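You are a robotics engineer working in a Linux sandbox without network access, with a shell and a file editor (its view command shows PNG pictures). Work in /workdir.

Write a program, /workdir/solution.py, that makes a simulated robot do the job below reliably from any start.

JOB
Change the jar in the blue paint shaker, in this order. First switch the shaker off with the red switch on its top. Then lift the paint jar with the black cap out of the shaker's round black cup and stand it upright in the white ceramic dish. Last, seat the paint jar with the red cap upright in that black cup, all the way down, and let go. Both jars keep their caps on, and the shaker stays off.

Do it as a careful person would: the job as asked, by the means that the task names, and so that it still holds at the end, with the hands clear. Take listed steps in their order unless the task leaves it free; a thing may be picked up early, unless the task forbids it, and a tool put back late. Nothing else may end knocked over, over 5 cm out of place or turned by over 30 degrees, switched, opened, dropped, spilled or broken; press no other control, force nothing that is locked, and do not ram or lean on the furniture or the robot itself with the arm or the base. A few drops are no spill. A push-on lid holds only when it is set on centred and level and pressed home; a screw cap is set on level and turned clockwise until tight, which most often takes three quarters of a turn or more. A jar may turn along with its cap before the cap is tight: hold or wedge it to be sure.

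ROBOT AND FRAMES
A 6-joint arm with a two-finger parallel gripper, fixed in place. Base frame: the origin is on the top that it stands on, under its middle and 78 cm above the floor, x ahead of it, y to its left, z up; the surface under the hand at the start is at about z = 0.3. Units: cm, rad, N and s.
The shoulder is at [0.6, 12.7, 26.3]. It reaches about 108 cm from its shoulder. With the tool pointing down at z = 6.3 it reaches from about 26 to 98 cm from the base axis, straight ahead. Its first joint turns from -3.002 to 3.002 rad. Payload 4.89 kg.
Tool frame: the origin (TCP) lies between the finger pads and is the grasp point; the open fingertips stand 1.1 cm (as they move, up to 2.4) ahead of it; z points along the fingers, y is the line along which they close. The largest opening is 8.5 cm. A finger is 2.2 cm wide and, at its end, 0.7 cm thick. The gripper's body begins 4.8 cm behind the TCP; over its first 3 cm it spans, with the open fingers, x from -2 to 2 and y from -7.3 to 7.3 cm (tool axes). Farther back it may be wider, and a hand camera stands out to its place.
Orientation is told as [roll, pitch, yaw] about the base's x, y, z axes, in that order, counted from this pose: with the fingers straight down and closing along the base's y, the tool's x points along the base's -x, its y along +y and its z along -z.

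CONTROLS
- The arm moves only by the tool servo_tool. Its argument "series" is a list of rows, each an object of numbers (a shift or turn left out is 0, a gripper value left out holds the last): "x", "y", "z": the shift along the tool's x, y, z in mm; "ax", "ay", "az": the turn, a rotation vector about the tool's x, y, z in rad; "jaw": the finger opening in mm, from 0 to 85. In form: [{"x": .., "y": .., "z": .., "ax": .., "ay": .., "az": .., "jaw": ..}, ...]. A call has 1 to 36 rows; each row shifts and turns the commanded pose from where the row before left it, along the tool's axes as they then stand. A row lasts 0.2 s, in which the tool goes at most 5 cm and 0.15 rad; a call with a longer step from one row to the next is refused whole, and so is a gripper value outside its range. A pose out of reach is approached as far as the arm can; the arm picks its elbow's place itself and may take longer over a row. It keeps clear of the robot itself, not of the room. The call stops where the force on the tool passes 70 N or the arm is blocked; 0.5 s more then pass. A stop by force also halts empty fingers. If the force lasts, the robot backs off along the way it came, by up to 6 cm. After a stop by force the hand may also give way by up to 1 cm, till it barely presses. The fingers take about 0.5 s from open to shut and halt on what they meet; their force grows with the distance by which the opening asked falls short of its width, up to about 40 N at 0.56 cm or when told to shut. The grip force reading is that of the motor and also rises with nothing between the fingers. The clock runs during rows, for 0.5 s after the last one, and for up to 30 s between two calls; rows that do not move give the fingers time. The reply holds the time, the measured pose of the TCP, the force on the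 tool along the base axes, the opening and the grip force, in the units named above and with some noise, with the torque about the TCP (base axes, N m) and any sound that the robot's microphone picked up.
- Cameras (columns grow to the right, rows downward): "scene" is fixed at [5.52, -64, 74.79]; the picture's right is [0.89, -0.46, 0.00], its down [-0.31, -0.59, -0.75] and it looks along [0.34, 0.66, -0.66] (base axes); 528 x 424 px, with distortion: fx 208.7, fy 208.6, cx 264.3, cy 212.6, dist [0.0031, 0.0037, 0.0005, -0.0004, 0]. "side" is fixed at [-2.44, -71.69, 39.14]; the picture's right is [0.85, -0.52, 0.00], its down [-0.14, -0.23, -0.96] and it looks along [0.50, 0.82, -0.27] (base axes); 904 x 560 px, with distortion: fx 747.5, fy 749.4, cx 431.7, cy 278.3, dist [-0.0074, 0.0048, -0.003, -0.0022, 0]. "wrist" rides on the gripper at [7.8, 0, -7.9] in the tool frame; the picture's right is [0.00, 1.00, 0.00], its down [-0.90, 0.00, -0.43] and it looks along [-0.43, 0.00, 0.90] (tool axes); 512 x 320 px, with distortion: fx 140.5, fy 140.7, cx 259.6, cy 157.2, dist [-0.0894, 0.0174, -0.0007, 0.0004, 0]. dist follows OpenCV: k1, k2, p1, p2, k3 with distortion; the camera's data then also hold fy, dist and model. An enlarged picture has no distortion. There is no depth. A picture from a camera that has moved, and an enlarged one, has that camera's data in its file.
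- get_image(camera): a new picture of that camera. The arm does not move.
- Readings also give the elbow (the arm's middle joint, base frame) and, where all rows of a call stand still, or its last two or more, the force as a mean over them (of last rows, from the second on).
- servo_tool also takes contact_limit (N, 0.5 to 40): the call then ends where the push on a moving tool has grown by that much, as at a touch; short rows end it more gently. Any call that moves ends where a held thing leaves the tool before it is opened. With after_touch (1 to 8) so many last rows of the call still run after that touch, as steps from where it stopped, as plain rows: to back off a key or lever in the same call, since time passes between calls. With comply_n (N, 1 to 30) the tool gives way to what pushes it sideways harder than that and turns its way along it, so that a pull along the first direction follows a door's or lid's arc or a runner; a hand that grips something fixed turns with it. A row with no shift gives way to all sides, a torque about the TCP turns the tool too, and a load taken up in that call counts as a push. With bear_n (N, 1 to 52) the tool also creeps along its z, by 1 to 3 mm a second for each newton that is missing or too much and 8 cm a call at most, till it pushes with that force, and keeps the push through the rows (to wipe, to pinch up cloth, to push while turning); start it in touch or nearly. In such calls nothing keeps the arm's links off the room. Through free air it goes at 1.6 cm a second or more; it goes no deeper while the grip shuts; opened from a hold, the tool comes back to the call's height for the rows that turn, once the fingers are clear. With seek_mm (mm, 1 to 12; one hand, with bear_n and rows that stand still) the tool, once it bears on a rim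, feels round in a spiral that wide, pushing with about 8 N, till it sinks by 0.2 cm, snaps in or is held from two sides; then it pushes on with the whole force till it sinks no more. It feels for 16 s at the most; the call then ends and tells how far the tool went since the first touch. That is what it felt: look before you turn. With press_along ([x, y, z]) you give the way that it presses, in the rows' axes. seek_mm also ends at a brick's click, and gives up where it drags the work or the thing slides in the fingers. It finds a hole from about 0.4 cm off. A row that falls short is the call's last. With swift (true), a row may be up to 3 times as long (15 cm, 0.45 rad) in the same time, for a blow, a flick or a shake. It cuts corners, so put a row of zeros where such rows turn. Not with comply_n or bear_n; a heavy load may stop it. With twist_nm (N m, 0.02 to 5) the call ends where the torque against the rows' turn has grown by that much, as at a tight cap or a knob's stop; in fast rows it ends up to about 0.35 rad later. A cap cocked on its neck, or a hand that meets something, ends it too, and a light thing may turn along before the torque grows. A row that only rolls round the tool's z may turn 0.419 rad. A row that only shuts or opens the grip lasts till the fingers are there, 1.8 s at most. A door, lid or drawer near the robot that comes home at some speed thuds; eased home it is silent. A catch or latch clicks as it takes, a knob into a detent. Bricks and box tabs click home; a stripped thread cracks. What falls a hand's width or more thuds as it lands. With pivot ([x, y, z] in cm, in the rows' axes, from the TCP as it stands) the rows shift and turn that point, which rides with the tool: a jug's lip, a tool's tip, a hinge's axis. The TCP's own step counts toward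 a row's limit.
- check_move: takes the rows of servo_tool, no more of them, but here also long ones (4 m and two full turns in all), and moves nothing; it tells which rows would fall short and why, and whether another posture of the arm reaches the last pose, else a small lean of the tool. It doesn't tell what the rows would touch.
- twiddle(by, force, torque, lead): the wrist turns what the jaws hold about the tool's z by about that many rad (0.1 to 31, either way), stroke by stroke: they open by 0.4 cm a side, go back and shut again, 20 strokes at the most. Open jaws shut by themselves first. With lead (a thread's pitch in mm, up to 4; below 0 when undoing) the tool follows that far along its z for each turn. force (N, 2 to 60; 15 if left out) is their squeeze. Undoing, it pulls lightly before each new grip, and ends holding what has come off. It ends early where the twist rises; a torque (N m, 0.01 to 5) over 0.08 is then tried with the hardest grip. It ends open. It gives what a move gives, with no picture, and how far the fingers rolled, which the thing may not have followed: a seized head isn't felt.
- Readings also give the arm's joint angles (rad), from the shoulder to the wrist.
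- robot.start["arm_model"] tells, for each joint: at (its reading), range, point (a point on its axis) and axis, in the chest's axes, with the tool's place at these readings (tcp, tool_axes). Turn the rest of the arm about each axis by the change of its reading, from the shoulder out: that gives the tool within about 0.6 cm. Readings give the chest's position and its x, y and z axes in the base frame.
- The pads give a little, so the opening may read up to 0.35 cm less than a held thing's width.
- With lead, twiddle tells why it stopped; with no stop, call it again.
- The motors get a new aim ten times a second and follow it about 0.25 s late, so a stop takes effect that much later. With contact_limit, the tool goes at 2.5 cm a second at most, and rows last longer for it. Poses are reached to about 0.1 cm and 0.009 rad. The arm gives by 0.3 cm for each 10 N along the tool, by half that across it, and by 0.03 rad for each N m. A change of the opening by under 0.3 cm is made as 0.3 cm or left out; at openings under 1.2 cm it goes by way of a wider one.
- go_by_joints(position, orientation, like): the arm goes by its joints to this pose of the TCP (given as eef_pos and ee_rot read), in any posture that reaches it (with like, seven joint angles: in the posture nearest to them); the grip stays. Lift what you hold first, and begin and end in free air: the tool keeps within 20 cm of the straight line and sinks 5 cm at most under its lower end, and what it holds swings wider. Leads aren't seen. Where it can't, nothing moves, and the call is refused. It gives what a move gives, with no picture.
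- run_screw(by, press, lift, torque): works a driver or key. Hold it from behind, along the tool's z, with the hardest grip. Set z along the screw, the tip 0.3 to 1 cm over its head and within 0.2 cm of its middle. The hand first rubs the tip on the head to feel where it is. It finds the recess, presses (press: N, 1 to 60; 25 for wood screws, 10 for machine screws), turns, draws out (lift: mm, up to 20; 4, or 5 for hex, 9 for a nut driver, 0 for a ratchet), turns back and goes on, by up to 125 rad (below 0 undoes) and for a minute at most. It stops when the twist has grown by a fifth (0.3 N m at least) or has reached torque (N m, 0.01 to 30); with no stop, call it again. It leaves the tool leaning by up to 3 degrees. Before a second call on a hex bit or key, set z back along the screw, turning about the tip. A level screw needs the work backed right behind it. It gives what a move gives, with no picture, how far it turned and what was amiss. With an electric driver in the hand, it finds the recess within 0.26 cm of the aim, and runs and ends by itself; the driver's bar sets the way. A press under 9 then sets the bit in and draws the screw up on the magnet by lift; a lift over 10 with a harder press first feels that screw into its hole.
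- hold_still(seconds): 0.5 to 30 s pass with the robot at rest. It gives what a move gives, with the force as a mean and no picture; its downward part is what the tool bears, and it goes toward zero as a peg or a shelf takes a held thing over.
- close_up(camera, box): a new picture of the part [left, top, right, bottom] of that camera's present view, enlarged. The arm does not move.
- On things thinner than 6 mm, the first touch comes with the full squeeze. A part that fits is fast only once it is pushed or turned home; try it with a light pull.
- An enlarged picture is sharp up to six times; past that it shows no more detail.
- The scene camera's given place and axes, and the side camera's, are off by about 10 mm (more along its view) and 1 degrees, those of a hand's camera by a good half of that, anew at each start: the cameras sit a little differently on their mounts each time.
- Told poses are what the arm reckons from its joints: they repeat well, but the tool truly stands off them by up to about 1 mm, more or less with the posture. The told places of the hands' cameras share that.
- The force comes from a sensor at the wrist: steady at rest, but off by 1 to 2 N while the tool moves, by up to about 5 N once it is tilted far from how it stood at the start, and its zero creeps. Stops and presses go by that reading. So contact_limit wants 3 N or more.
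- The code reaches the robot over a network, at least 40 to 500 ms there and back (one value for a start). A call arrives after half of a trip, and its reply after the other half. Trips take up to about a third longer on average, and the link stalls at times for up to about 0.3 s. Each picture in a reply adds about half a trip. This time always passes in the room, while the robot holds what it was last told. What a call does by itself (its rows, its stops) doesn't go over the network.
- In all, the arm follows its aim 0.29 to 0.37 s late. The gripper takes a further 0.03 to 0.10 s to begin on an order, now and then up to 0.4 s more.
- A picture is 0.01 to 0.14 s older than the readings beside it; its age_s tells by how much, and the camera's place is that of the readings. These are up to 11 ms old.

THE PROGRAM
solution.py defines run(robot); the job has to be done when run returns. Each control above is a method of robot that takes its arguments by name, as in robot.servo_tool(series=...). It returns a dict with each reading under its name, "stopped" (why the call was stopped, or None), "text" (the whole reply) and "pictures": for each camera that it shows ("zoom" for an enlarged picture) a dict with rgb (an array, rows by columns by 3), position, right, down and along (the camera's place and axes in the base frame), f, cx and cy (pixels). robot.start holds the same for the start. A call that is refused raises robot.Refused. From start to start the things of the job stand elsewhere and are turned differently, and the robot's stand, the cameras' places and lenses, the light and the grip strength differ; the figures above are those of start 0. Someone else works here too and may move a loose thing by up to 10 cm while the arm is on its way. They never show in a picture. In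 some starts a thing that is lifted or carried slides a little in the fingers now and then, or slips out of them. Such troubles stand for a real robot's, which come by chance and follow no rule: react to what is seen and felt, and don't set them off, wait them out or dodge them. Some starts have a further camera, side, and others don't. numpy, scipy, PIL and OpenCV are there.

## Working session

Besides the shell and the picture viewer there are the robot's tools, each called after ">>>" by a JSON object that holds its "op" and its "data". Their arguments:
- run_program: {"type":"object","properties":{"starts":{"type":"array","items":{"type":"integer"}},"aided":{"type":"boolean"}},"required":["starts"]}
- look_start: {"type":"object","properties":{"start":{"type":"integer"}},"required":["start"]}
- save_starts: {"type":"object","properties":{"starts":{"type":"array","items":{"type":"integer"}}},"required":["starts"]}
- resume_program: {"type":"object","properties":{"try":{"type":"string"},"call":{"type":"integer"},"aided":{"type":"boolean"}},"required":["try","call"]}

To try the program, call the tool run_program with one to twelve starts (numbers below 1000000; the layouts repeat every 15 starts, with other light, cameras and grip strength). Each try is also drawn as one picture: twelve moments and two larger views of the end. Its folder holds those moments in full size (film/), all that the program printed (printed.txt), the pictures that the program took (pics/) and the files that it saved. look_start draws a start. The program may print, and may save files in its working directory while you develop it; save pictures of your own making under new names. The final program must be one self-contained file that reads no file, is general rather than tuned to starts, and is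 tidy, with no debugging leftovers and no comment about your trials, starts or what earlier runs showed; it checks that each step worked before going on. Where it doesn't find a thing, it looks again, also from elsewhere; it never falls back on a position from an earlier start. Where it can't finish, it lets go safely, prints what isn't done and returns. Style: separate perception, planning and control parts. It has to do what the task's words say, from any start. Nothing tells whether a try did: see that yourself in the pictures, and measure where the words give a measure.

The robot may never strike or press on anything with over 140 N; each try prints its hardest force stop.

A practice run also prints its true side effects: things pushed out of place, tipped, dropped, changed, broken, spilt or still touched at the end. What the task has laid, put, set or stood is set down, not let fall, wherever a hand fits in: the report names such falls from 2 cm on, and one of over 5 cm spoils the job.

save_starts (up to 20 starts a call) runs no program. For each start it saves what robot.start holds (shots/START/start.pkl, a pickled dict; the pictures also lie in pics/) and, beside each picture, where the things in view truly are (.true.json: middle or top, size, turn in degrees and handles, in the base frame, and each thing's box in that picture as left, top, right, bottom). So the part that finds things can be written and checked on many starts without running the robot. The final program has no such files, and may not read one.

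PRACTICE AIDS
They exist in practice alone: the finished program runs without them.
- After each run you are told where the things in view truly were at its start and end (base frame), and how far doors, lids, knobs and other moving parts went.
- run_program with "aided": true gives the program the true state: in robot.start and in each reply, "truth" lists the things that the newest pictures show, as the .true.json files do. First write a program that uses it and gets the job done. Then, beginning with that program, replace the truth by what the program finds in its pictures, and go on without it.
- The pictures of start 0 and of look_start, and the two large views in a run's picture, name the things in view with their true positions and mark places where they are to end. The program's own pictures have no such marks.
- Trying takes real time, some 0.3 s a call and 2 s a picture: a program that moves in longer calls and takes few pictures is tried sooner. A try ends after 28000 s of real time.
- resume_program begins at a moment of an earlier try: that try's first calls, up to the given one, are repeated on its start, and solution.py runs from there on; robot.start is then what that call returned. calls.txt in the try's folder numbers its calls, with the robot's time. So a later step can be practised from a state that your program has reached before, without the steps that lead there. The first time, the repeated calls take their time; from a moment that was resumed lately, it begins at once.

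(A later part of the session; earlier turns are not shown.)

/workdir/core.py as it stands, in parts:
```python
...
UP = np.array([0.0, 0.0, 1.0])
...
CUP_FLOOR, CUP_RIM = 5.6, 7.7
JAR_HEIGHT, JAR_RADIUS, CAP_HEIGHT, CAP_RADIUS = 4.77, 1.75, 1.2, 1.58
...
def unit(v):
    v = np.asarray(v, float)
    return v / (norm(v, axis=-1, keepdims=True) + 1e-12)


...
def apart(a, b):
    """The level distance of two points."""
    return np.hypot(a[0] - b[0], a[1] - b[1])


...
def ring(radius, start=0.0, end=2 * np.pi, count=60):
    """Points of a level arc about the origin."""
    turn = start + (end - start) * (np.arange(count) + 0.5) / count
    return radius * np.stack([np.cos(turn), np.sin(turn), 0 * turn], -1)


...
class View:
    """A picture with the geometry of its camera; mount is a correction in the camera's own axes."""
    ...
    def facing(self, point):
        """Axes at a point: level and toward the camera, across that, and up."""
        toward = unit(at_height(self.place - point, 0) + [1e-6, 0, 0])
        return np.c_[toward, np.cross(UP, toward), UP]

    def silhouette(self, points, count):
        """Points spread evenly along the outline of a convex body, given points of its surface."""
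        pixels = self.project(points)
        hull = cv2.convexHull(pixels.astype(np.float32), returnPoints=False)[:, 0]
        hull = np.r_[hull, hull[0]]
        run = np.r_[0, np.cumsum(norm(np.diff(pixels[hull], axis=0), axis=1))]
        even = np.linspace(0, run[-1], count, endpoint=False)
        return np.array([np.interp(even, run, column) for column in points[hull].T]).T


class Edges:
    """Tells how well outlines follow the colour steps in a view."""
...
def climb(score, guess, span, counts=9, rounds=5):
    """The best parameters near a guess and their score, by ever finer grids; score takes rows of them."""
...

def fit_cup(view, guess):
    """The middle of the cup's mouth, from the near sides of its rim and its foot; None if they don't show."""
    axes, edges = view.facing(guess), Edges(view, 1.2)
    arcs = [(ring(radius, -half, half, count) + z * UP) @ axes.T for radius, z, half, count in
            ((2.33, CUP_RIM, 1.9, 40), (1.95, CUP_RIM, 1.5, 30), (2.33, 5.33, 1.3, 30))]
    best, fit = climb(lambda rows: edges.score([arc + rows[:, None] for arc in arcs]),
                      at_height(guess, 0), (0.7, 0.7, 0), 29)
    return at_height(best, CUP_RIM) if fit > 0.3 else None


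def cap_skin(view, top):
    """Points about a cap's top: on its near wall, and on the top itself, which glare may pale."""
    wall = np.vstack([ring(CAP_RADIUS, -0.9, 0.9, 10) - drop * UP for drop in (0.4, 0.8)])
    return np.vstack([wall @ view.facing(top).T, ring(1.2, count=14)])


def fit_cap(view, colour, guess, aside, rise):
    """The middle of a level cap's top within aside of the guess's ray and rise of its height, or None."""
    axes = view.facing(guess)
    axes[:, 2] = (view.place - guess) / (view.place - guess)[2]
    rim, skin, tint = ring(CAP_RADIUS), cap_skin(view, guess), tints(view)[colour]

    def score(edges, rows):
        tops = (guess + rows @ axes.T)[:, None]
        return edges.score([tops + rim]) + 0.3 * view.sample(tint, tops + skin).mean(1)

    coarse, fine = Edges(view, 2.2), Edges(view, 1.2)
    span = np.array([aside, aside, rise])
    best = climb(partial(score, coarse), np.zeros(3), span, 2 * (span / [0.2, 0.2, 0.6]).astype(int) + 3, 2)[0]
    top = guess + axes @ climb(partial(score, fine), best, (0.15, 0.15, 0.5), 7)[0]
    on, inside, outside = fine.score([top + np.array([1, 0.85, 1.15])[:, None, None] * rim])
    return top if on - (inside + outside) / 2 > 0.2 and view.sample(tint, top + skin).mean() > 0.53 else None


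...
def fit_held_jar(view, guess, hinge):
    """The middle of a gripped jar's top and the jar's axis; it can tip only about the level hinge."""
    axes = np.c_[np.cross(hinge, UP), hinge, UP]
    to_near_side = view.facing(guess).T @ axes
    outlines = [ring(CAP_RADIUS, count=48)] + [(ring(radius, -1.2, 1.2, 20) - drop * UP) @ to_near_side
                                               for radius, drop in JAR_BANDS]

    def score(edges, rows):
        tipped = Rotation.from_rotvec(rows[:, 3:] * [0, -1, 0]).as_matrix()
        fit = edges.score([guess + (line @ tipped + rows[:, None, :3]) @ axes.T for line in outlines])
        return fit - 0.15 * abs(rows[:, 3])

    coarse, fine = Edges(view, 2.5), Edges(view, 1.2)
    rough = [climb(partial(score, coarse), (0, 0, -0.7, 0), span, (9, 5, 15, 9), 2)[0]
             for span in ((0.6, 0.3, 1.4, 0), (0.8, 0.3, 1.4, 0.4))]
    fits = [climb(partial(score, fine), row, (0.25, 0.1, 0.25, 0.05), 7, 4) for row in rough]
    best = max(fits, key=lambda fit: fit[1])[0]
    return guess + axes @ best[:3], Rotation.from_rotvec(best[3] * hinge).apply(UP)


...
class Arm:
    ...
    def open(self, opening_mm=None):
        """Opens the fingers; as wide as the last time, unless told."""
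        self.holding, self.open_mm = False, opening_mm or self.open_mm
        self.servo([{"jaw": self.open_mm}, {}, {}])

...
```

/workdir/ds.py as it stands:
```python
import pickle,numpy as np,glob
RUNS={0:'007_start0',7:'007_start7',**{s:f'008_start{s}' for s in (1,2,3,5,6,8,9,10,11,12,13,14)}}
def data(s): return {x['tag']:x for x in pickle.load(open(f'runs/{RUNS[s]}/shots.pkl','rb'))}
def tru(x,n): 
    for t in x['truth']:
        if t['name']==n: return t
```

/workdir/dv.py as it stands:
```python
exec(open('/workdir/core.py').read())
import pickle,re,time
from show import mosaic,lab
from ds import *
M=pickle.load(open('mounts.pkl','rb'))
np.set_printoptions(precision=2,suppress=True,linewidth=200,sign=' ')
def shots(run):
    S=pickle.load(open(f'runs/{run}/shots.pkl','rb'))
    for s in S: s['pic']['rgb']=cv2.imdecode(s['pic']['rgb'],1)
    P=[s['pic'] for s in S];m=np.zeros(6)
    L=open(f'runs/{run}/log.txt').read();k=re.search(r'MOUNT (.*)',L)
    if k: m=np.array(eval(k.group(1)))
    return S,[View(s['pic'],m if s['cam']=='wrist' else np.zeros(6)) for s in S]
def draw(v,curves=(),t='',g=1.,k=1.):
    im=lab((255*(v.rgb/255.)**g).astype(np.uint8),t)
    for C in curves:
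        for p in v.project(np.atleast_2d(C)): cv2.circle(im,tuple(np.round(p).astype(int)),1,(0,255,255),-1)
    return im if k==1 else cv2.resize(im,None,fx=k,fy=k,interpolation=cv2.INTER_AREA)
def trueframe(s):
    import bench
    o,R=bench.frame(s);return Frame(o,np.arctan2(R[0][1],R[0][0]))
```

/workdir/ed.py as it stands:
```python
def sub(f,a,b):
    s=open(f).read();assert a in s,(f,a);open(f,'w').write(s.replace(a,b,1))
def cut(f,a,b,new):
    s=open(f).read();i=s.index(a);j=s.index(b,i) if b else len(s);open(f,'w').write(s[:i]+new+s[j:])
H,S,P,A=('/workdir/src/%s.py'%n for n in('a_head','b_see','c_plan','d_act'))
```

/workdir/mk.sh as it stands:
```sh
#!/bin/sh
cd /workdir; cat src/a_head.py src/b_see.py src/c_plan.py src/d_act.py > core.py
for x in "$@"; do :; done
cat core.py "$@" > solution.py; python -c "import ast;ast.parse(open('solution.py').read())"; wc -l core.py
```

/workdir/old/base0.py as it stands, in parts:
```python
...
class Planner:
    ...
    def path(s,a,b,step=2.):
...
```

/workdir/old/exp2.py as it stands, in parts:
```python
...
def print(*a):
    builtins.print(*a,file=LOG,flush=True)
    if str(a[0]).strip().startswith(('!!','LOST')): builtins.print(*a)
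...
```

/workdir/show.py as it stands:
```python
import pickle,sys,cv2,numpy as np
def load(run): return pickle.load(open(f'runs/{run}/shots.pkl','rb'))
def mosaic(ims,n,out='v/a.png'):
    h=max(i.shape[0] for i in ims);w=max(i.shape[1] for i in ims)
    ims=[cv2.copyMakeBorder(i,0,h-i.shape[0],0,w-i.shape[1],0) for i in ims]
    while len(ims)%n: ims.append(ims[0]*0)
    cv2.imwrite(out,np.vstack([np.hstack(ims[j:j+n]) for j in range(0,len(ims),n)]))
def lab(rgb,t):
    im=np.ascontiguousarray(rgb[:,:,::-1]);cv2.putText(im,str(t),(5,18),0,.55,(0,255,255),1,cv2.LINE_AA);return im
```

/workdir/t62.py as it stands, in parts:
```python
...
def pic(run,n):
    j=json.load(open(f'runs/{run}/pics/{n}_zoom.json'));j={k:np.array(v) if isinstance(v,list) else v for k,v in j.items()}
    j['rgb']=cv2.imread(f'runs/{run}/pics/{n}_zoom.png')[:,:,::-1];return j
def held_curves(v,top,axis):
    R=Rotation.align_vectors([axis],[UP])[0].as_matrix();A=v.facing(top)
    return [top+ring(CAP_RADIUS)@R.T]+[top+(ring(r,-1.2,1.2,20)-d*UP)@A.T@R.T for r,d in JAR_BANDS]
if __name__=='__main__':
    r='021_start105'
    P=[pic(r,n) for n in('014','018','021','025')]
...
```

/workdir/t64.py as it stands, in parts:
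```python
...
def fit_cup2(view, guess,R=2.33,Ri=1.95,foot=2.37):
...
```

```bash
cd /workdir; cat > t65.py <<'E'
from t64 import *
import itertools
for run,g in itertools.groupby(C,key=lambda c:c['run']):
    out=[]
    for c in g:
        p,fit=fit_cup2(c['v'],c['guess']);out.append('%s%5.2f(%.2f)'%(c['kind'][:2],p[2]-7.7,fit))
    print(run,' '.join(out[:13]))
c=[c for c in C if c['kind']=='held'][0]
print(c['run'],fit_held_jar(c['hv'],c['hguess'],c['hinge']),c['hold'],c['hT']['red paint jar cap'])
E
python t65.py
```

```text
011_start15 st-0.10(0.60) st-0.22(0.60) st 0.04(0.59) hi-0.13(0.67) st-0.13(0.68) se 0.05(0.67) st 0.00(0.67) st 0.01(0.66) st 0.00(0.68)
011_start16 st-0.20(0.55) st 0.01(0.55) st-0.02(0.55) hi 0.07(0.67) st 0.10(0.70) se 0.16(0.70) st 0.15(0.70) st 0.18(0.70) st 0.17(0.70)
011_start17 st-0.15(0.49) st-0.04(0.49) st-0.06(0.49) hi 0.02(0.71) st 0.02(0.72) st 0.06(0.72) se 0.16(0.70) st 0.09(0.69) st 0.16(0.70) st 0.14(0.70)
011_start18 st 0.10(0.61) st 0.02(0.61) st 0.21(0.61) hi-0.04(0.67) st-0.08(0.69) st-0.06(0.69) se 0.04(0.70) st 0.03(0.70) st 0.03(0.70) st 0.00(0.69)
011_start19 st 0.01(0.56) st-0.20(0.56) st-0.15(0.56) hi-0.19(0.68) st-0.02(0.70) st-0.03(0.71) se 0.00(0.70) st-0.02(0.70) st 0.00(0.69) st-0.04(0.69)
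011_start20 st 0.01(0.57) st 0.02(0.57) st 0.00(0.57) hi 0.02(0.69) st 0.04(0.70) se 0.07(0.71) st 0.10(0.70) st 0.10(0.70) st 0.10(0.70)
011_start21 st 0.04(0.53) st 0.10(0.53) st 0.11(0.53)
011_start22 st-0.05(0.54) st 0.02(0.56) st 0.24(0.55)
011_start23 st 0.01(0.60) st-0.03(0.60) st 0.13(0.59) hi-0.05(0.70) st-0.05(0.70) se-0.04(0.70) st-0.03(0.70) st 0.00(0.70) st-0.11(0.70)
011_start24 st 0.34(0.54) st 0.31(0.53) st 0.32(0.54) hi-0.02(0.70) st 0.02(0.71) st-0.01(0.71) se 0.06(0.68) st 0.08(0.68) st 0.05(0.68) st 0.05(0.68)
011_start25 st 0.22(0.50) st 0.12(0.50) st 0.33(0.48) hi-0.05(0.69) st-0.02(0.71) se 0.12(0.69) st 0.15(0.69) st 0.04(0.69) st 0.04(0.69)
011_start26 st 0.03(0.59) st 0.10(0.60) st 0.11(0.60) hi 0.00(0.68) st-0.02(0.69) se-0.41(0.57) st-0.23(0.57) st-0.35(0.56) st-0.46(0.56)
013_start27 st-0.07(0.57) st-0.06(0.58) st-0.32(0.57) hi 0.11(0.69) he 0.00(0.70) he-0.03(0.70) he 0.03(0.70) se 0.08(0.68) st 0.00(0.68) st 0.00(0.69) st 0.07(0.69)
013_start28 st-0.25(0.61) st-0.16(0.61) st-0.27(0.62) hi 0.02(0.68) he-0.05(0.70) se 0.08(0.68) st 0.06(0.69) st 0.10(0.68) st 0.10(0.69)
013_start29 st 0.20(0.50) st-0.24(0.51) st-0.29(0.49) hi-0.06(0.69) he-0.01(0.70) se 0.00(0.70) st-0.01(0.69) st-0.03(0.70) st-0.00(0.70)
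013_start30 st-0.33(0.54) st-0.27(0.55) st-0.22(0.55) hi 0.01(0.69) he-0.09(0.70) he-0.01(0.71) se 0.06(0.69) st 0.04(0.69) st 0.03(0.69) st-0.01(0.70)
013_start32 st 0.08(0.57) st 0.08(0.57) st 0.08(0.57) hi 0.10(0.71) he 0.17(0.73) se 0.15(0.73) st 0.16(0.73) st 0.17(0.73) st 0.17(0.73)
013_start37 st-0.03(0.54) st-0.09(0.53) st 0.06(0.53) hi 0.08(0.71) he 0.10(0.72) se 0.14(0.70) st 0.10(0.70) st 0.09(0.70) st 0.12(0.70)
013_start40 st 0.06(0.55) st-0.07(0.55) st 0.01(0.55) st-0.90(0.25) hi-0.06(0.69) he-0.05(0.71) se-0.04(0.71) st-0.04(0.71) st-0.09(0.71) st-0.04(0.71)
013_start41 st 0.00(0.55) st 0.04(0.55) st 0.04(0.55)
013_start42 st 0.31(0.52) st 0.26(0.53) st 0.27(0.52) hi-0.02(0.68) he 0.02(0.69) se 0.06(0.70) st 0.10(0.70) st 0.06(0.70) st 0.06(0.70)
013_start44 st-0.04(0.54) st-0.10(0.54) st-0.14(0.54) hi-0.02(0.69) he 0.06(0.69) se 0.07(0.70) st 0.08(0.70) st 0.16(0.70) st 0.06(0.70)
014_start36 st 0.49(0.56) st 0.46(0.56) st 0.47(0.56)
014_start40 st-0.19(0.57) st-0.23(0.58) st-0.16(0.58)
015_start39 st-0.37(0.57) st-0.35(0.57) st-0.33(0.57)
015_start44 st-0.21(0.55) st-0.27(0.55) st-0.16(0.56)
016_start45 st-0.01(0.63) st-0.01(0.62) st-0.01(0.62)
016_start46 st-0.04(0.60) st 0.08(0.59) st 0.10(0.59) hi 0.07(0.67) he-0.07(0.68) he 0.00(0.69) se 0.15(0.68) st-0.04(0.68) st 0.12(0.68) st 0.08(0.67)
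016_start47 st-0.24(0.54) st-0.12(0.54) st-0.11(0.54)
016_start48 st-0.02(0.62) st-0.06(0.61) st-0.07(0.61)
017_start45 st-0.17(0.62) st-0.14(0.62) st-0.06(0.62) hi 0.03(0.66) he-0.09(0.69) se-0.02(0.68) st-0.06(0.68) st-0.02(0.68) st-0.02(0.68)
017_start47 st 0.03(0.55) st-0.27(0.55) st 0.09(0.55) hi 0.07(0.70) he 0.08(0.71) se 0.14(0.69) st 0.11(0.70) st 0.12(0.70) st 0.15(0.69)
017_start48 st-0.12(0.59) st-0.26(0.59) st-0.11(0.58)
017_start52 st-0.09(0.57) st-0.12(0.57) st-0.05(0.57)
019_start48 st-0.23(0.60) st-0.24(0.60) st-0.21(0.59) hi-0.01(0.64) he 0.01(0.68) se 0.01(0.67) st 0.02(0.68) st 0.01(0.68) st 0.00(0.68)
019_start52 st-0.00(0.59) st 0.09(0.59) st 0.02(0.59) hi 0.16(0.71) he 0.14(0.72) se 0.15(0.71) st 0.16(0.70) st 0.17(0.70) st 0.16(0.70)
019_start55 st 0.32(0.55) st 0.23(0.55) st 0.38(0.55)
019_start59 st-0.21(0.54) st-0.26(0.54) st-0.16(0.54) hi 0.08(0.70) he 0.07(0.71) se 0.01(0.71) st 0.02(0.71) st 0.03(0.71) st 0.00(0.71)
020_start55 st 0.61(0.55) st 0.58(0.55) st 0.43(0.55) hi 0.03(0.68) he 0.02(0.71) he 0.07(0.70) he 0.02(0.70) se 0.00(0.69) st 0.02(0.69) st 0.00(0.69) st 0.00(0.69)
020_start56 st 0.06(0.69) st-0.01(0.69) st-0.01(0.69) hi 0.07(0.65) he-0.02(0.67) se 0.03(0.69) st 0.04(0.69) st 0.04(0.69) st 0.04(0.69)
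020_start57 st-0.05(0.53) st 0.04(0.54) st 0.08(0.54) hi-0.02(0.64) he-0.04(0.66) se 0.11(0.66) st 0.17(0.67) st 0.07(0.67) st 0.09(0.67)
020_start62 st-0.24(0.53) st-0.22(0.52) st-0.25(0.52) hi-0.01(0.70) he-0.06(0.71) he-0.09(0.72) he-0.04(0.71) se 0.04(0.70) st 0.02(0.70) st 0.04(0.70) st 0.05(0.69)
020_start66 st-0.17(0.53) st-0.13(0.53) st-0.14(0.53) hi-0.13(0.67) he-0.15(0.69) se-0.03(0.70) st-0.04(0.70) st-0.03(0.70) st-0.04(0.70)
020_start68 st 0.30(0.54) st 0.25(0.54) st 0.27(0.54) hi 0.06(0.70) he 0.01(0.70) se 0.14(0.71) st 0.08(0.71) st 0.13(0.71) st 0.06(0.71)
022_start105 st-0.34(0.57) st-0.36(0.57) st-0.79(0.58) hi-0.29(0.68) he-0.32(0.69) he-0.31(0.68) se-0.37(0.68) st-0.36(0.67) st-0.32(0.67) st-0.37(0.67)
013_start27 (array([ 75.2 ,  23.72,  11.52]), array([-0.,  0.,  1.])) [75.09 23.83 11.35 -0.01  0.01  1.  ] {'name': 'red paint jar cap', 'centre': [75.4, 23.4, 12.7], 'size': [3.3, 3.3, 1.2], 'yaw': 92.0, 'tilt': 1, 'foot_top_z': [12.1, 13.3]}
```

```bash
cd /workdir; cat > t66.py <<'E'
from t64 import *
from t62 import held_curves,pic
cs=[c for c in C if c['kind']=='held'][:2];ims=[]
for c in cs:
    top,ax=fit_held_jar(c['hv'],c['hguess'],c['hinge']);print(c['hguess'],top,ax,c['hT']['red paint jar cap'])
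    ims.append(draw(c['hv'],held_curves(c['hv'],top,ax),c['run'],.6,1.5))
for c in [c for c in C if c['run']=='011_start26' and c['kind']=='seated']:
    p,f=fit_cup2(c['v'],c['guess']);ims.append(draw(c['v'],[p+ring(2.33),p+ring(1.95)],c['run'],.6,1.5));print(c['T'].get('red paint jar'),c['T'].get('shaker well'),p,c['old'])
    ims.append(draw(c['v'],[c['old']+ring(2.33),c['old']+ring(1.95)],c['run'],.6,1.5))
mosaic(ims,2)
E
python t66.py; grep -n "set_in_cup" -A32 runs/013_start27/log.txt | cut -c1-170
```

```text
[ 75.6   23.24  13.48] [ 75.2   23.72  11.52] [-0.  0.  1.] {'name': 'red paint jar cap', 'centre': [75.4, 23.4, 12.7], 'size': [3.3, 3.3, 1.2], 'yaw': 92.0, 'tilt': 1, 'foot_top_z': [12.1, 13.3]}
[ 75.68  23.14  13.47] [ 75.36  23.47  13.23] [ 0.01 -0.01  1.  ] {'name': 'red paint jar cap', 'centre': [75.5, 23.3, 12.7], 'size': [3.3, 3.3, 1.2], 'yaw': 92.0, 'tilt': 0, 'foot_top_z': [12.1, 13.3]}
{'name': 'red paint jar', 'centre': [75.4, 22.3, 7.8], 'size': [3.5, 3.5, 4.4], 'yaw': 83.0, 'tilt': 0, 'foot_top_z': [5.6, 10.0]} {'name': 'shaker well', 'top': [75.4, 22.4, 5.6], 'size': [3.9, 3.9], 'yaw': -133.0} [ 75.38  22.93   7.29] [ 75.48  22.72   7.7 ]
136:# set_in_cup
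137-# approach shaker
138-# sightings shaker
139-# pose_over shaker F(75.69 23.50 44.5°)
140-# pose_over shaker F(75.69 23.50 44.5°)
141-# travel P(75.88 23.27 14.86 y2.25 l0.25)
142-  [76] servo 24  t 144.2 [75.88, 23.34, 15.04] F [0.1, 0.4, -0.6] op 3.25 27.6   
143-    blobs V37 arr 5.5 [75.69 23.5   4.  ] 22 -> [[75.69 22.13  4.  ]]
144-    fit_shaker V38 [75.69 22.13  4.  ] -> (F(75.52 23.55 45.5°), 0.497)
145-# cup
146-    fit_cup V39 [75.52 23.55  7.7 ] -> [75.27 23.64  7.7 ]
147-# bring_foot [75.27 23.64  8.6 ]
148-# held_foot
149-    fit_held_jar V40 [75.69 23.58 14.68] [-0.78 -0.62  0.  ] -> ([75.42 23.83 14.52], [ 0.01 -0.01  1.  ])
150-  [81] servo 3 8 t 149.0 [75.79, 23.0, 13.84] F [-0.4, 1.0, 0.4] op 3.25 27.5   
151-# held_foot
152-    fit_held_jar V41 [75.6  23.24 13.48] [-0.78 -0.62  0.  ] -> ([75.09 23.83 11.35], [-0.01  0.01  1.  ])
153-# cup
154-    fit_cup V42 [75.52 23.55  7.7 ] -> [75.24 23.62  7.7 ]
155-  [84] servo 1 8 t 152.2 [75.87, 22.92, 13.83] F [-0.5, 1.2, -0.5] op 3.25 27.8   
156-# held_foot
157-    fit_held_jar V43 [75.68 23.14 13.47] [-0.78 -0.63  0.  ] -> ([75.38 23.45 13.26], [ 0.01 -0.01  1.  ])
158-# cup
159-    fit_cup V44 [75.52 23.55  7.7 ] -> [75.26 23.6   7.7 ]
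160-  [87] servo 1 8 t 155.1 [75.78, 23.0, 13.89] F [-0.9, 0.9, -0.5] op 3.25 27.8   
161-# held_foot
162-    fit_held_jar V45 [75.59 23.22 13.53] [-0.78 -0.63  0.  ] -> ([75.31 23.55 13.35], [ 0.01 -0.01  1.  ])
163-# cup
164-    fit_cup V46 [75.52 23.55  7.7 ] -> [75.25 23.63  7.7 ]
165-# lower_onto 5.6 [75.28 23.58  8.58]
166-  [90] servo 16 5 t 160.8 [75.76, 22.98, 10.89] F [-0.4, 0.8, 1.9] op 3.25 28.0 stopped in row 15: the force on the tool changed by as much as was asked; the commande
167-# let_go
168-  [91] servo 3  t 162.7 [75.76, 22.97, 10.89] F [-0.3, 0.9, 1.0] op 5.43 0.0   
```

View /workdir/v/a.png

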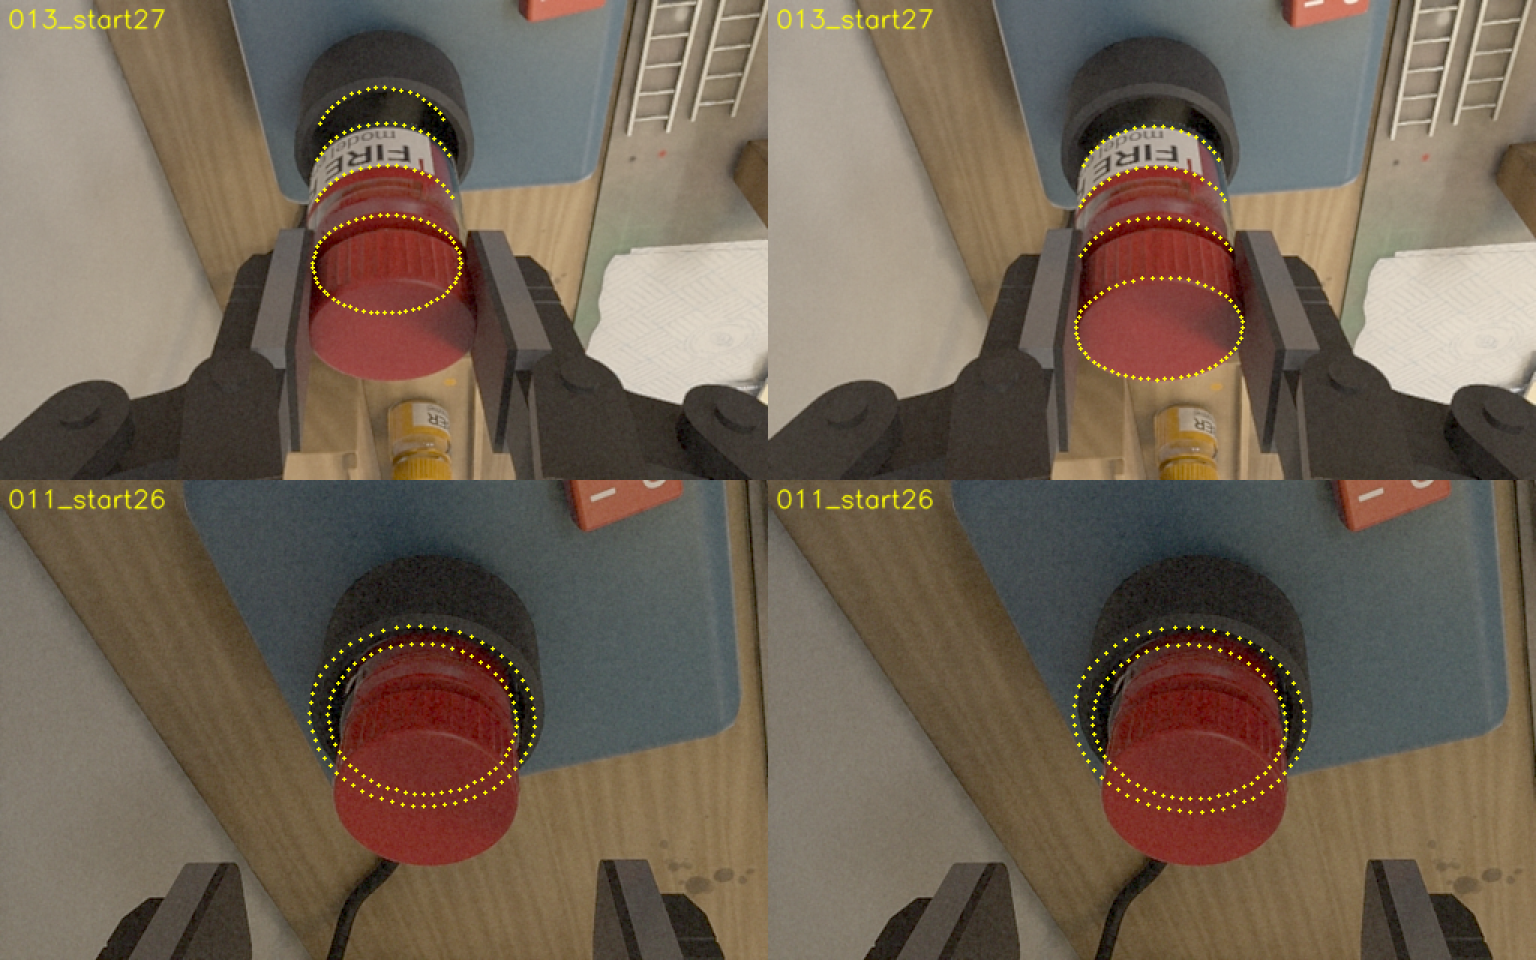

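```bash
cd /workdir; grep -n "seat_red_jar" -A70 runs/011_start26/log.txt | grep -v "pose_over\|sightings" | tail -42 | cut -c1-190
```

```text
149-  [87] servo 2 8 t 131.2 [75.79, 22.54, 15.01] F [0.9, 0.5, -1.4] op 3.25 39.7   
150-# cup
151-    fit_cup V44 [75.71 23.36  7.7 ] -> [75.68 23.04  7.7 ]
152-# held_foot red
153-    fit_held_jar V45 [75.64 22.8  14.45] [-0.88 -0.47  0.  ] -> ([75.69 23.02 13.37], [ 0.01 -0.01  1.  ])
154-# lower_onto red 5.6
155-# held_foot red
156-    fit_held_jar V46 [75.64 22.8  14.45] [-0.88 -0.47  0.  ] -> ([75.7  22.97 13.4 ], [ 0.01 -0.02  1.  ])
157-  [91] servo 16 5 t 136.6 [75.84, 22.53, 11.95] F [1.0, 0.2, 0.3] op 3.25 39.7 stopped in row 15: the force on the tool changed by as much as was asked; the commanded po  
158-# held_foot red
159-    fit_held_jar V47 [75.69 22.79 11.39] [-0.88 -0.47  0.  ] -> ([75.55 23.39 11.38], [-0.01  0.02  1.  ])
160-  [93] servo 2  t 154.7 [75.58, 21.86, 11.93] F [1.2, -1.6, 5.0] op 3.25 40.1   time: 154.7
161-eef_pos: [75.58, 21.86, 11.93]
162-ee_rot: [0.0, -0.248, 2.079]
163-wrist_force: [1.2, -1.6, 5.0]
164-mean force: [0.57, 0.65, 6.77]
165-ft_torque: [-0.02, 0.11, 0.03]
166-opening: 3.25
167-grasp_force: 40.1
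168-joint angles: [0.045, 0.771, 0.0, 1.342, 2.002, 1.349, -2.046]
169-elbow: [35.59, 2.02, 56.69]
170-joints allow a turn about the tool's z of: [5.061, -0.873]
171-the tool went since the first touch: [-0.25, -0.63, 0.01]
172-chest position: [-0.02, -0.01, 26.31]
173-chest axes: [[1.0, 0.0, 0.0001], [0.0, 1.0, 0.0], [-0.0001, 0.0, 1.0]]
174-# lower_onto red 5.6
175-# held_foot red
176-    fit_held_jar V48 [75.44 22.12 11.37] [-0.87 -0.49  0.  ] -> ([75.54 22.32 10.27], [ 0.01 -0.01  1.  ])
177-  [95] servo 3 5 t 156.7 [75.56, 21.88, 11.93] F [1.0, -0.3, -0.1] op 3.25 39.6 stopped in row 3: the force on the tool changed by as much as was asked; the commanded pos  
178-# held_foot red
179-    fit_held_jar V49 [75.42 22.14 11.37] [-0.87 -0.49  0.  ] -> ([75.51 22.41 10.22], [ 0.01 -0.02  1.  ])
180-# let_go red
181-  [97] servo 3  t 158.9 [75.51, 21.94, 11.92] F [1.4, -0.2, -0.6] op 5.45 0.0   
182-  [98] servo 6 8 t 160.9 [75.52, 21.94, 14.51] F [1.0, -0.1, -0.9] op 5.45 0.0   
183-# cup
184-    fit_cup V50 [75.71 23.36  7.7 ] -> [75.48 22.72  7.7 ]
185-# check_stands red [75.48 22.72  5.6 ] 0.6
186-    fit_cap V51 red [75.48 22.72 10.37] 1 1.2 -> [75.51 22.23 10.42]
187-# check_still
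188-  [101] hold_ 0  t 162.9 [75.52, 21.94, 14.49] F [1.2, -0.1, -0.9] op 5.45 0.1   
189-# cup
190-    fit_cup V52 [75.71 23.36  7.7 ] -> [75.45 22.74  7.7 ]
```

```bash
cd /workdir; cat > t67.py <<'E'
# collect held-jar cases
from dv import *
import glob,os
num=lambda s:np.array([float(x) for x in re.findall(r'-?\d+\.?\d*',s)])
C=[]
for d in sorted(glob.glob('runs/0*_start*')):
    if not os.path.exists(d+'/shots.pkl') or int(d[5:8])<11: continue
    txt=open(d+'/log.txt').read()
    if 'MOUNT' not in txt: continue
    S,V=shots(d[5:]);col='black'
    for l in txt.split('\n'):
        if l.startswith('# lift'): col=l.split()[2]
        h=re.match(r'\s+fit_held_jar V(\d+) \[(.*)\] \[(.*)\] -> (.*)',l)
        if h:
            n=int(h.group(1));T={t['name']:t for t in S[n]['truth'] or []}
            if col+' paint jar cap' in T and col+' paint jar' in T: C.append(dict(run=d[5:],n=n,v=V[n].__dict__,col=col,guess=num(h.group(2)),hinge=num(h.group(3)),cap=T[col+' paint jar cap'],jar=T[col+' paint jar']))
pickle.dump(C,open('held.pkl','wb'));print(len(C))
E
python t67.py; cat > t68.py <<'E'
from dv import *
def mkv(d):
    v=View.__new__(View);v.__dict__=d;return v
H=pickle.load(open('held.pkl','rb'))
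def ev(f,show=.35):
    R=[];t0=time.time()
    for i,c in enumerate(H):
        v=mkv(c['v']);top,ax=f(v,c['guess'],unit(c['hinge']))
        tc,tj=np.array(c['cap']['centre']),np.array(c['jar']['centre']);ta=unit(tc-tj) if c['jar']['tilt']>2 else UP
        tt=tc+0.62*ta;A=v.facing(top)
        e=(top-tt)@A;ef=((top-JAR_HEIGHT*ax)-(tt-JAR_HEIGHT*ta))@A;R.append(np.r_[e,ef,(tt-c['guess'])[2]])
        if abs(np.r_[e,ef]).max()>show: print(i,c['run'],c['n'],c['col'],'top',e,'foot',ef,'tilt',c['jar']['tilt'],'%.0f'%np.degrees(np.arccos(ax[2])),'slid %.2f'%R[-1][-1])
    R=np.array(R);print(R.mean(0),R.std(0),R[:,-1].min(),R[:,-1].max(),'%.2f s'%((time.time()-t0)/len(H)))
if __name__=='__main__': ev(fit_held_jar)
E
python t68.py
```

```text
118
3 011_start16 26 black top [-0.29 -0.11 -0.17] foot [-0.4  -0.11 -0.17] tilt 1 1 slid -0.33
4 011_start16 28 black top [-0.3  -0.06 -0.22] foot [-0.38 -0.06 -0.22] tilt 2 1 slid -0.33
6 011_start17 43 black top [-0.3  -0.06 -0.17] foot [-0.47 -0.07 -0.17] tilt 0 2 slid -0.10
7 011_start17 45 black top [-0.29 -0.06 -0.14] foot [-0.48 -0.07 -0.14] tilt 0 2 slid -0.14
12 011_start19 24 black top [-0.32 -0.   -0.23] foot [-0.48  0.   -0.23] tilt 0 2 slid -0.14
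13 011_start19 26 black top [-0.26 -0.   -0.27] foot [-0.45  0.   -0.27] tilt 0 2 slid -0.04
14 011_start19 27 black top [-0.96 -0.05 -0.71] foot [-1.54 -0.03 -0.68] tilt 0 7 slid -0.03
34 011_start25 43 black top [-0.27 -0.15 -0.17] foot [-0.38 -0.15 -0.16] tilt 1 1 slid -0.23
35 011_start25 44 black top [-0.99 -0.23 -0.67] foot [-1.47 -0.25 -0.65] tilt 1 6 slid -0.16
40 013_start27 28 black top [-0.26  0.07 -0.06] foot [-0.43  0.08 -0.05] tilt 0 2 slid -0.26
41 013_start27 30 black top [-0.27  0.09 -0.13] foot [-0.44  0.1  -0.13] tilt 0 2 slid -0.18
42 013_start28 132 black top [-0.26  0.06 -0.18] foot [-0.49  0.07 -0.17] tilt 2 3 slid -0.22
43 013_start28 134 black top [-0.29  0.11 -0.22] foot [-0.47  0.12 -0.21] tilt 1 2 slid -0.16
56 013_start42 28 black top [-0.26 -0.03 -0.13] foot [-0.36 -0.04 -0.13] tilt 1 1 slid -0.13
57 013_start42 30 black top [-0.33 -0.06 -0.1 ] foot [-0.41 -0.07 -0.1 ] tilt 1 1 slid -0.12
58 013_start44 48 black top [-0.17  0.16 -0.12] foot [-0.39  0.16 -0.12] tilt 1 3 slid -0.13
59 013_start44 50 black top [-0.29  0.07 -0.19] foot [-0.49  0.07 -0.19] tilt 0 2 slid -0.07
86 020_start55 57 black top [-0.4   0.07 -0.31] foot [-0.35  0.07 -0.31] tilt 0 1 slid -0.18
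91 020_start56 48 black top [-0.33  0.04 -0.21] foot [-0.49  0.06 -0.2 ] tilt 1 2 slid -0.20
92 020_start56 50 black top [-0.41  0.02 -0.21] foot [-0.54  0.03 -0.21] tilt 0 2 slid -0.16
115 022_start105 38 red top [-0.33  0.16 -0.41] foot [-0.36  0.16 -0.41] tilt 1 0 slid 0.15
[-0.14  0.01 -0.14 -0.21  0.01 -0.14 -0.17] [ 0.16  0.11  0.11  0.23  0.11  0.1   0.25] -1.7500000000000018 0.14999999999999858 0.33 s
```

```bash
cd /workdir; cat > t69.py <<'E'
from t68 import *
import sys
def held2(view, guess, hinge, W=0.0):
    axes = np.c_[np.cross(hinge, UP), hinge, UP]
    to_near_side = view.facing(guess).T @ axes
    outlines = [ring(CAP_RADIUS, count=NR)] + [(ring(radius, -1.2, 1.2, 20) - drop * UP) @ to_near_side
                                               for radius, drop in JAR_BANDS]

    def score(edges, rows):
        tipped = Rotation.from_rotvec(rows[:, 3:] * [0, -1, 0]).as_matrix()
        fit = edges.score([guess + (line @ tipped + rows[:, None, :3]) @ axes.T for line in outlines])
        return fit - 0.15 * abs(rows[:, 3])

    coarse, fine = Edges(view, 2.5), Edges(view, 1.2)
    rough = [climb(partial(score, coarse), (0, 0, z, 0), span, (9, 5, 7, 9), 2)[0] for z in (0.2, -0.7, -1.6)
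             for span in ((0.6, 0.3, 0.45, 0), (0.8, 0.3, 0.45, 0.4))]
    fits = [climb(partial(score, fine), row, (0.25, 0.1, 0.25, 0.05), 7, 4) for row in rough]
    best = max(fits, key=lambda fit: fit[1])[0]
    return guess + axes @ best[:3], Rotation.from_rotvec(best[3] * hinge).apply(UP)
NR=48
def jit(f,seed):
    rng=np.random.default_rng(seed)
    return lambda v,g,h:f(v,g+rng.uniform(-.15,.15,3),h)
if __name__=='__main__':
    f={'old':fit_held_jar,'new':held2}[sys.argv[1]]
    for seed in (0,1): ev(jit(f,seed),.62)
E
export OMP_NUM_THREADS=1; (python t69.py old > /tmp/o.txt &) ; python t69.py new; cat /tmp/o.txt
```

```text
14 011_start19 27 black top [-0.96 -0.05 -0.7 ] foot [-1.55 -0.03 -0.67] tilt 0 7 slid -0.03
[-0.14  0.01 -0.13 -0.2   0.01 -0.13 -0.17] [ 0.15  0.11  0.1   0.2   0.11  0.1   0.25] -1.7500000000000018 0.14999999999999858 0.75 s
14 011_start19 27 black top [-0.96 -0.04 -0.71] foot [-1.55 -0.02 -0.67] tilt 0 7 slid -0.03
[-0.14  0.01 -0.13 -0.2   0.01 -0.13 -0.17] [ 0.15  0.11  0.1   0.2   0.11  0.1   0.25] -1.7500000000000018 0.14999999999999858 0.75 s
14 011_start19 27 black top [-0.96 -0.05 -0.71] foot [-1.54 -0.03 -0.68] tilt 0 7 slid -0.03
[-0.14  0.01 -0.13 -0.2   0.01 -0.13 -0.17] [ 0.15  0.11  0.1   0.2   0.11  0.1   0.25] -1.7500000000000018 0.14999999999999858 0.33 s
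[-0.13  0.01 -0.13 -0.19  0.01 -0.13 -0.17] [ 0.13  0.11  0.09  0.16  0.11  0.09  0.25] -1.7500000000000018 0.14999999999999858 0.35 s
```

```bash
cd /workdir; cat > t70.py <<'E'
from t69 import *
def scores(view, guess, hinge):
    axes = np.c_[np.cross(hinge, UP), hinge, UP]
    to_near_side = view.facing(guess).T @ axes
    outlines = [ring(CAP_RADIUS, count=48)] + [(ring(radius, -1.2, 1.2, 20) - drop * UP) @ to_near_side for radius, drop in JAR_BANDS]
    def score(edges, rows):
        tipped = Rotation.from_rotvec(rows[:, 3:] * [0, -1, 0]).as_matrix()
        return edges.score([guess + (line @ tipped + rows[:, None, :3]) @ axes.T for line in outlines]) - 0.15 * abs(rows[:, 3])
    coarse, fine = Edges(view, 2.5), Edges(view, 1.2)
    rough = [climb(partial(score, coarse), (0, 0, z, 0), span, (9, 5, 7, 9), 2) for z in (0.2, -0.7, -1.6) for span in ((0.6, 0.3, 0.45, 0), (0.8, 0.3, 0.45, 0.4))]
    return [(r[1],*climb(partial(score, fine), r[0], (0.25, 0.1, 0.25, 0.05), 7, 4)) for r in rough]
M=[]
for i,c in enumerate(H):
    if c['col']!='red': continue
    F=scores(mkv(c['v']),c['guess'],unit(c['hinge']));dz=c['cap']['centre'][2]+.62-c['guess'][2]
    ok=[f for f in F if abs(f[1][2]-dz)<.55];bad=[f for f in F if abs(f[1][2]-dz)>=.55]
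    a=max(f[2] for f in ok);b=max([f[2] for f in bad],default=0);ca=max(f[0] for f in ok);cb=max([f[0] for f in bad],default=0)
    if a-b<.08 or ca-cb<.02: print(c['run'],c['n'],'fine %.3f %.3f coarse %.3f %.3f'%(a,b,ca,cb))
    M.append((a-b,ca-cb))
print(np.percentile(M,[0,10,50],axis=0),len(M))
E
python t70.py
```

```text
016_start46 76 fine 0.629 0.587 coarse 0.682 0.629
016_start46 78 fine 0.635 0.589 coarse 0.685 0.637
017_start45 88 fine 0.699 0.661 coarse 0.736 0.718
017_start47 94 fine 0.718 0.658 coarse 0.738 0.713
019_start48 88 fine 0.721 0.686 coarse 0.752 0.735
019_start52 94 fine 0.781 0.704 coarse 0.802 0.761
019_start59 89 fine 0.779 0.713 coarse 0.787 0.753
020_start55 92 fine 0.767 0.727 coarse 0.781 0.767
020_start55 94 fine 0.765 0.719 coarse 0.782 0.765
020_start55 96 fine 0.763 0.729 coarse 0.782 0.768
020_start56 85 fine 0.698 0.621 coarse 0.738 0.697
020_start57 77 fine 0.712 0.661 coarse 0.746 0.721
020_start62 73 fine 0.789 0.721 coarse 0.791 0.753
020_start62 75 fine 0.792 0.719 coarse 0.794 0.749
020_start68 81 fine 0.746 0.694 coarse 0.753 0.747
022_start105 39 fine 0.708 0.672 coarse 0.736 0.728
022_start105 41 fine 0.714 0.670 coarse 0.736 0.726
[[ 0.03  0.01]
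 [ 0.04  0.01]
 [ 0.08  0.05]] 32
```

```bash
cd /workdir; export OMP_NUM_THREADS=1; sed -e 's/count=48/count=100/' -e 's/a-b<.08 or ca-cb<.02/a-b<.06/' t70.py > t71.py; (python t71.py > /tmp/o.txt &); python - <<'E'
import t69
t69.NR=100
t69.ev(t69.held2,.5)
E
cat /tmp/o.txt
```

```text
13 011_start19 26 black top [-0.33  0.03 -0.33] foot [-0.51  0.04 -0.33] tilt 0 2 slid -0.04
14 011_start19 27 black top [-0.44 -0.06 -0.37] foot [-0.68 -0.05 -0.37] tilt 0 3 slid -0.03
59 013_start44 50 black top [-0.31  0.07 -0.21] foot [-0.51  0.08 -0.2 ] tilt 0 2 slid -0.07
91 020_start56 48 black top [-0.35  0.09 -0.23] foot [-0.5   0.1  -0.23] tilt 1 2 slid -0.20
92 020_start56 50 black top [-0.43  0.04 -0.23] foot [-0.56  0.06 -0.23] tilt 0 2 slid -0.16
[-0.14  0.01 -0.14 -0.2   0.01 -0.14 -0.17] [ 0.13  0.11  0.08  0.16  0.11  0.08  0.25] -1.7500000000000018 0.14999999999999858 1.21 s
017_start45 88 fine 0.676 0.630 coarse 0.707 0.688
019_start48 88 fine 0.693 0.644 coarse 0.725 0.703
020_start55 92 fine 0.731 0.682 coarse 0.747 0.731
020_start55 94 fine 0.725 0.669 coarse 0.752 0.727
020_start55 96 fine 0.727 0.678 coarse 0.749 0.726
020_start68 81 fine 0.713 0.653 coarse 0.717 0.708
022_start105 39 fine 0.683 0.639 coarse 0.709 0.699
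022_start105 41 fine 0.688 0.638 coarse 0.709 0.698
[[ 0.04  0.01]
 [ 0.05  0.02]
 [ 0.09  0.06]] 32
```

```bash
cd /workdir; python - <<'E'
from ed import *
cut(S,"def fit_cup(view, guess):","def cap_skin",'''def fit_cup(view, guess, rise):
    """The middle of the cup's mouth within rise of the guess's height, from its rim and its foot; or None."""
    axes, edges = view.facing(guess), Edges(view, 1.2)
    arcs = [(ring(radius, -half, half, count) - drop * UP) @ axes.T for radius, drop, half, count in
            ((2.33, 0.0, 1.9, 40), (1.95, 0.0, 1.5, 30), (2.33, 2.37, 1.3, 30))]

    def score(rows):
        return edges.score([arc + (guess + rows @ axes.T)[:, None] for arc in arcs])

    axes[:, 2] = view.rising_ray(guess)
    rough = climb(score, np.zeros(3), (1.0, 1.0, 0), 41, 2)[0]
    best, fit = climb(score, rough, (0.1, 0.1, rise), (7, 7, 9))
    return guess + axes @ best if fit > 0.3 else None


''')
sub(S,"""    axes[:, 2] = (view.place - guess) / (view.place - guess)[2]
""","""    axes[:, 2] = view.rising_ray(guess)
""")
sub(S,'''    def silhouette(self''','''    def rising_ray(self, point):
        """The step from a point toward the camera that gains 1 cm of height."""
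        return (self.place - point) / (self.place - point)[2]

    def silhouette(self''')
sub(S,"""    outlines = [ring(CAP_RADIUS, count=48)]""","""    outlines = [ring(CAP_RADIUS, count=90)]""")
sub(S,"""        return fit - 0.15 * abs(rows[:, 3])
""","""        return fit - abs(rows[:, 2:]) @ [0.015, 0.15]
""")
sub(S,"""    rough = [climb(partial(score, coarse), (0, 0, -0.7, 0), span, (9, 5, 15, 9), 2)[0]
             for span in ((0.6, 0.3, 1.4, 0), (0.8, 0.3, 1.4, 0.4))]
""","""    rough = [climb(partial(score, coarse), (0, 0, z, 0), span, (9, 5, 7, 9), 2)[0]
             for z in (0.2, -0.7, -1.6) for span in ((0.6, 0.3, 0.45, 0), (0.8, 0.3, 0.45, 0.4))]
""")
E
./mk.sh; cat > t72.py <<'E'
from t64 import *
from t62 import pic
def rep(name,v,hv,g,T=None):
    cup=fit_cup(v,g,.7);exp=cup+(CUP_FLOOR+JAR_HEIGHT-CUP_RIM)*UP
    top=fit_cap(hv,'red',exp,1.0,1.2)
    if top is None: print(name,'none');return
    A=hv.facing(top);ray=hv.rising_ray(top);lev=top+ray*(exp[2]-top[2])
    tr=''
    if T and 'red paint jar cap' in T and 'shaker well' in T: tr=((np.array(T['red paint jar cap']['centre'])-T['shaker well']['top'])@A)[:2]
    t2,ax=fit_held_jar(hv,exp+.5*UP,A[:,1])
    print(name,'free',(top-exp)@A,'levelled',((lev-exp)@A)[:2],'%.2f'%apart(lev,exp),'true',tr,'tiltfit %.1f'%np.degrees(np.arcsin(ax@A[:,0])),(t2-exp)@A)
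for c in C:
    if c['kind']=='seated': rep(c['run'],c['v'],c['hv'],c['guess'],c['T'])
m=np.array([-0.2244, -0.042, -0.6777, 0.0004, -0.0002, 0.0036]);r='021_start105'
rep('FAIL',View(pic(r,'107'),m),View(pic(r,'108'),m),np.array([75.7,23.4,7.7]))
E
python t72.py
```

```text
1344 core.py
011_start15 free [ 0.17 -0.04 -0.03] levelled [ 0.21 -0.04] 0.21 true [ 0.07 -0.08] tiltfit 0.0 [ 0.17 -0.05 -0.03]
011_start16 free [ 0.23  0.02  0.04] levelled [ 0.18  0.02] 0.18 true [ 0.14 -0.01] tiltfit 0.5 [ 0.16  0.03 -0.02]
011_start17 free [ 0.08  0.08 -0.04] levelled [ 0.12  0.08] 0.14 true [ 0.  0.] tiltfit 4.1 [-0.32  0.04 -0.39]
011_start18 free [ 0.22  0.06  0.  ] levelled [ 0.22  0.06] 0.22 true [ 0.07  0.07] tiltfit 1.1 [ 0.07  0.05 -0.13]
011_start19 free [ 0.23  0.02  0.08] levelled [ 0.15  0.02] 0.15 true [ 0.  0.] tiltfit 0.2 [ 0.23  0.02  0.08]
011_start20 free [ 0.08  0.01  0.06] levelled [ 0.01  0.01] 0.02 true [-0.07  0.07] tiltfit 1.1 [-0.04  0.01 -0.04]
011_start23 free [ 0.31  0.12  0.12] levelled [ 0.17  0.12] 0.21 true [ 0.16  0.12] tiltfit 0.7 [ 0.1   0.14 -0.05]
011_start24 free [ 0.12  0.03  0.  ] levelled [ 0.12  0.03] 0.12 true [ 0.  0.] tiltfit 3.9 [-0.13  0.04 -0.27]
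011_start25 free [ 0.13  0.02 -0.01] levelled [ 0.15  0.02] 0.15 true [ 0.  0.] tiltfit 0.4 [-0.04 -0.01 -0.14]
011_start26 free [ 0.14 -0.07  0.01] levelled [ 0.13 -0.07] 0.15 true [ 0.09 -0.04] tiltfit -0.4 [ 0.23 -0.08  0.12]
013_start27 free [ 0.21 -0.01  0.01] levelled [ 0.2  -0.01] 0.20 true [ 0.14  0.01] tiltfit 1.4 [ 0.15 -0.01 -0.05]
013_start28 free [-0.04  0.09 -0.05] levelled [ 0.01  0.09] 0.09 true [-0.17  0.1 ] tiltfit 1.0 [-0.1   0.08 -0.1 ]
013_start29 free [ 0.2   0.    0.06] levelled [ 0.14  0.  ] 0.14 true [ 0.08 -0.05] tiltfit 1.2 [ 0.07  0.01 -0.05]
013_start30 free [ 0.18 -0.08  0.01] levelled [ 0.17 -0.08] 0.19 true [ 0.02 -0.14] tiltfit 0.0 [ 0.19 -0.1   0.02]
013_start32 free [-0.02 -0.08 -0.01] levelled [-0.01 -0.08] 0.08 true [-0.06 -0.08] tiltfit -0.0 [ 0.09 -0.07  0.07]
013_start37 free [ 0.19 -0.02  0.04] levelled [ 0.15 -0.02] 0.15 true [ 0.  0.] tiltfit 0.0 [ 0.17 -0.04  0.02]
013_start40 free [ 0.36 -0.01  0.1 ] levelled [ 0.24 -0.01] 0.24 true [ 0.2   0.01] tiltfit 1.7 [ 0.09 -0.01 -0.11]
013_start42 free [ 0.24 -0.03  0.08] levelled [ 0.15 -0.03] 0.16 true [ 0.14 -0.01] tiltfit 0.0 [ 0.23 -0.03  0.06]
013_start44 free [ 0.27 -0.01  0.11] levelled [ 0.16 -0.01] 0.16 true [ 0.1  0. ] tiltfit 0.4 [ 0.2  -0.    0.04]
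016_start46 free [ 0.24 -0.02 -0.04] levelled [ 0.28 -0.02] 0.28 true [ 0.14 -0.03] tiltfit 0.6 [ 0.1  -0.03 -0.15]
017_start45 free [ 0.26  0.04  0.06] levelled [ 0.19  0.04] 0.19 true [ 0.14 -0.02] tiltfit 0.7 [ 0.14  0.03 -0.02]
017_start47 free [ 0.29 -0.1   0.05] levelled [ 0.24 -0.1 ] 0.25 true [ 0.19 -0.07] tiltfit 2.1 [ 0.03 -0.11 -0.17]
019_start48 free [ 0.15 -0.03  0.02] levelled [ 0.13 -0.03] 0.13 true [ 0.08  0.06] tiltfit 0.0 [ 0.17 -0.03  0.04]
019_start52 free [ 0.2   0.    0.05] levelled [ 0.14  0.  ] 0.14 true [ 0.1   0.03] tiltfit 0.9 [ 0.01  0.   -0.09]
019_start59 free [ 0.29  0.02  0.1 ] levelled [ 0.19  0.02] 0.19 true [ 0.13  0.06] tiltfit 1.0 [ 0.12  0.01 -0.04]
020_start55 free [ 0.33 -0.02  0.12] levelled [ 0.19 -0.02] 0.19 true [ 0.19 -0.05] tiltfit 2.5 [ 0.06 -0.   -0.11]
020_start56 free [ 0.22  0.    0.09] levelled [ 0.12  0.  ] 0.12 true [ 0.  0.] tiltfit 0.0 [ 0.24  0.01  0.11]
020_start57 free [-0.06 -0.05 -0.04] levelled [-0.02 -0.05] 0.06 true [-0.14  0.01] tiltfit 0.9 [-0.17 -0.07 -0.14]
020_start62 free [ 0.1   0.02 -0.01] levelled [ 0.11  0.02] 0.11 true [-0.07  0.13] tiltfit 4.5 [-0.25  0.04 -0.36]
020_start66 free [ 0.23 -0.08  0.04] levelled [ 0.19 -0.08] 0.21 true [ 0.14 -0.01] tiltfit 0.2 [ 0.25 -0.1   0.05]
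020_start68 free [ 0.2  -0.01  0.04] levelled [ 0.16 -0.01] 0.16 true [ 0.  0.] tiltfit 0.2 [ 0.2  -0.01  0.03]
022_start105 free [ 0.24 -0.07  0.05] levelled [ 0.18 -0.07] 0.20 true [ 0.13 -0.15] tiltfit 0.1 [ 0.2  -0.08  0.01]
FAIL free [ 0.74 -0.03  0.24] levelled [ 0.47 -0.03] 0.47 true  tiltfit 18.4 [ 0.54  0.03 -0.24]
```

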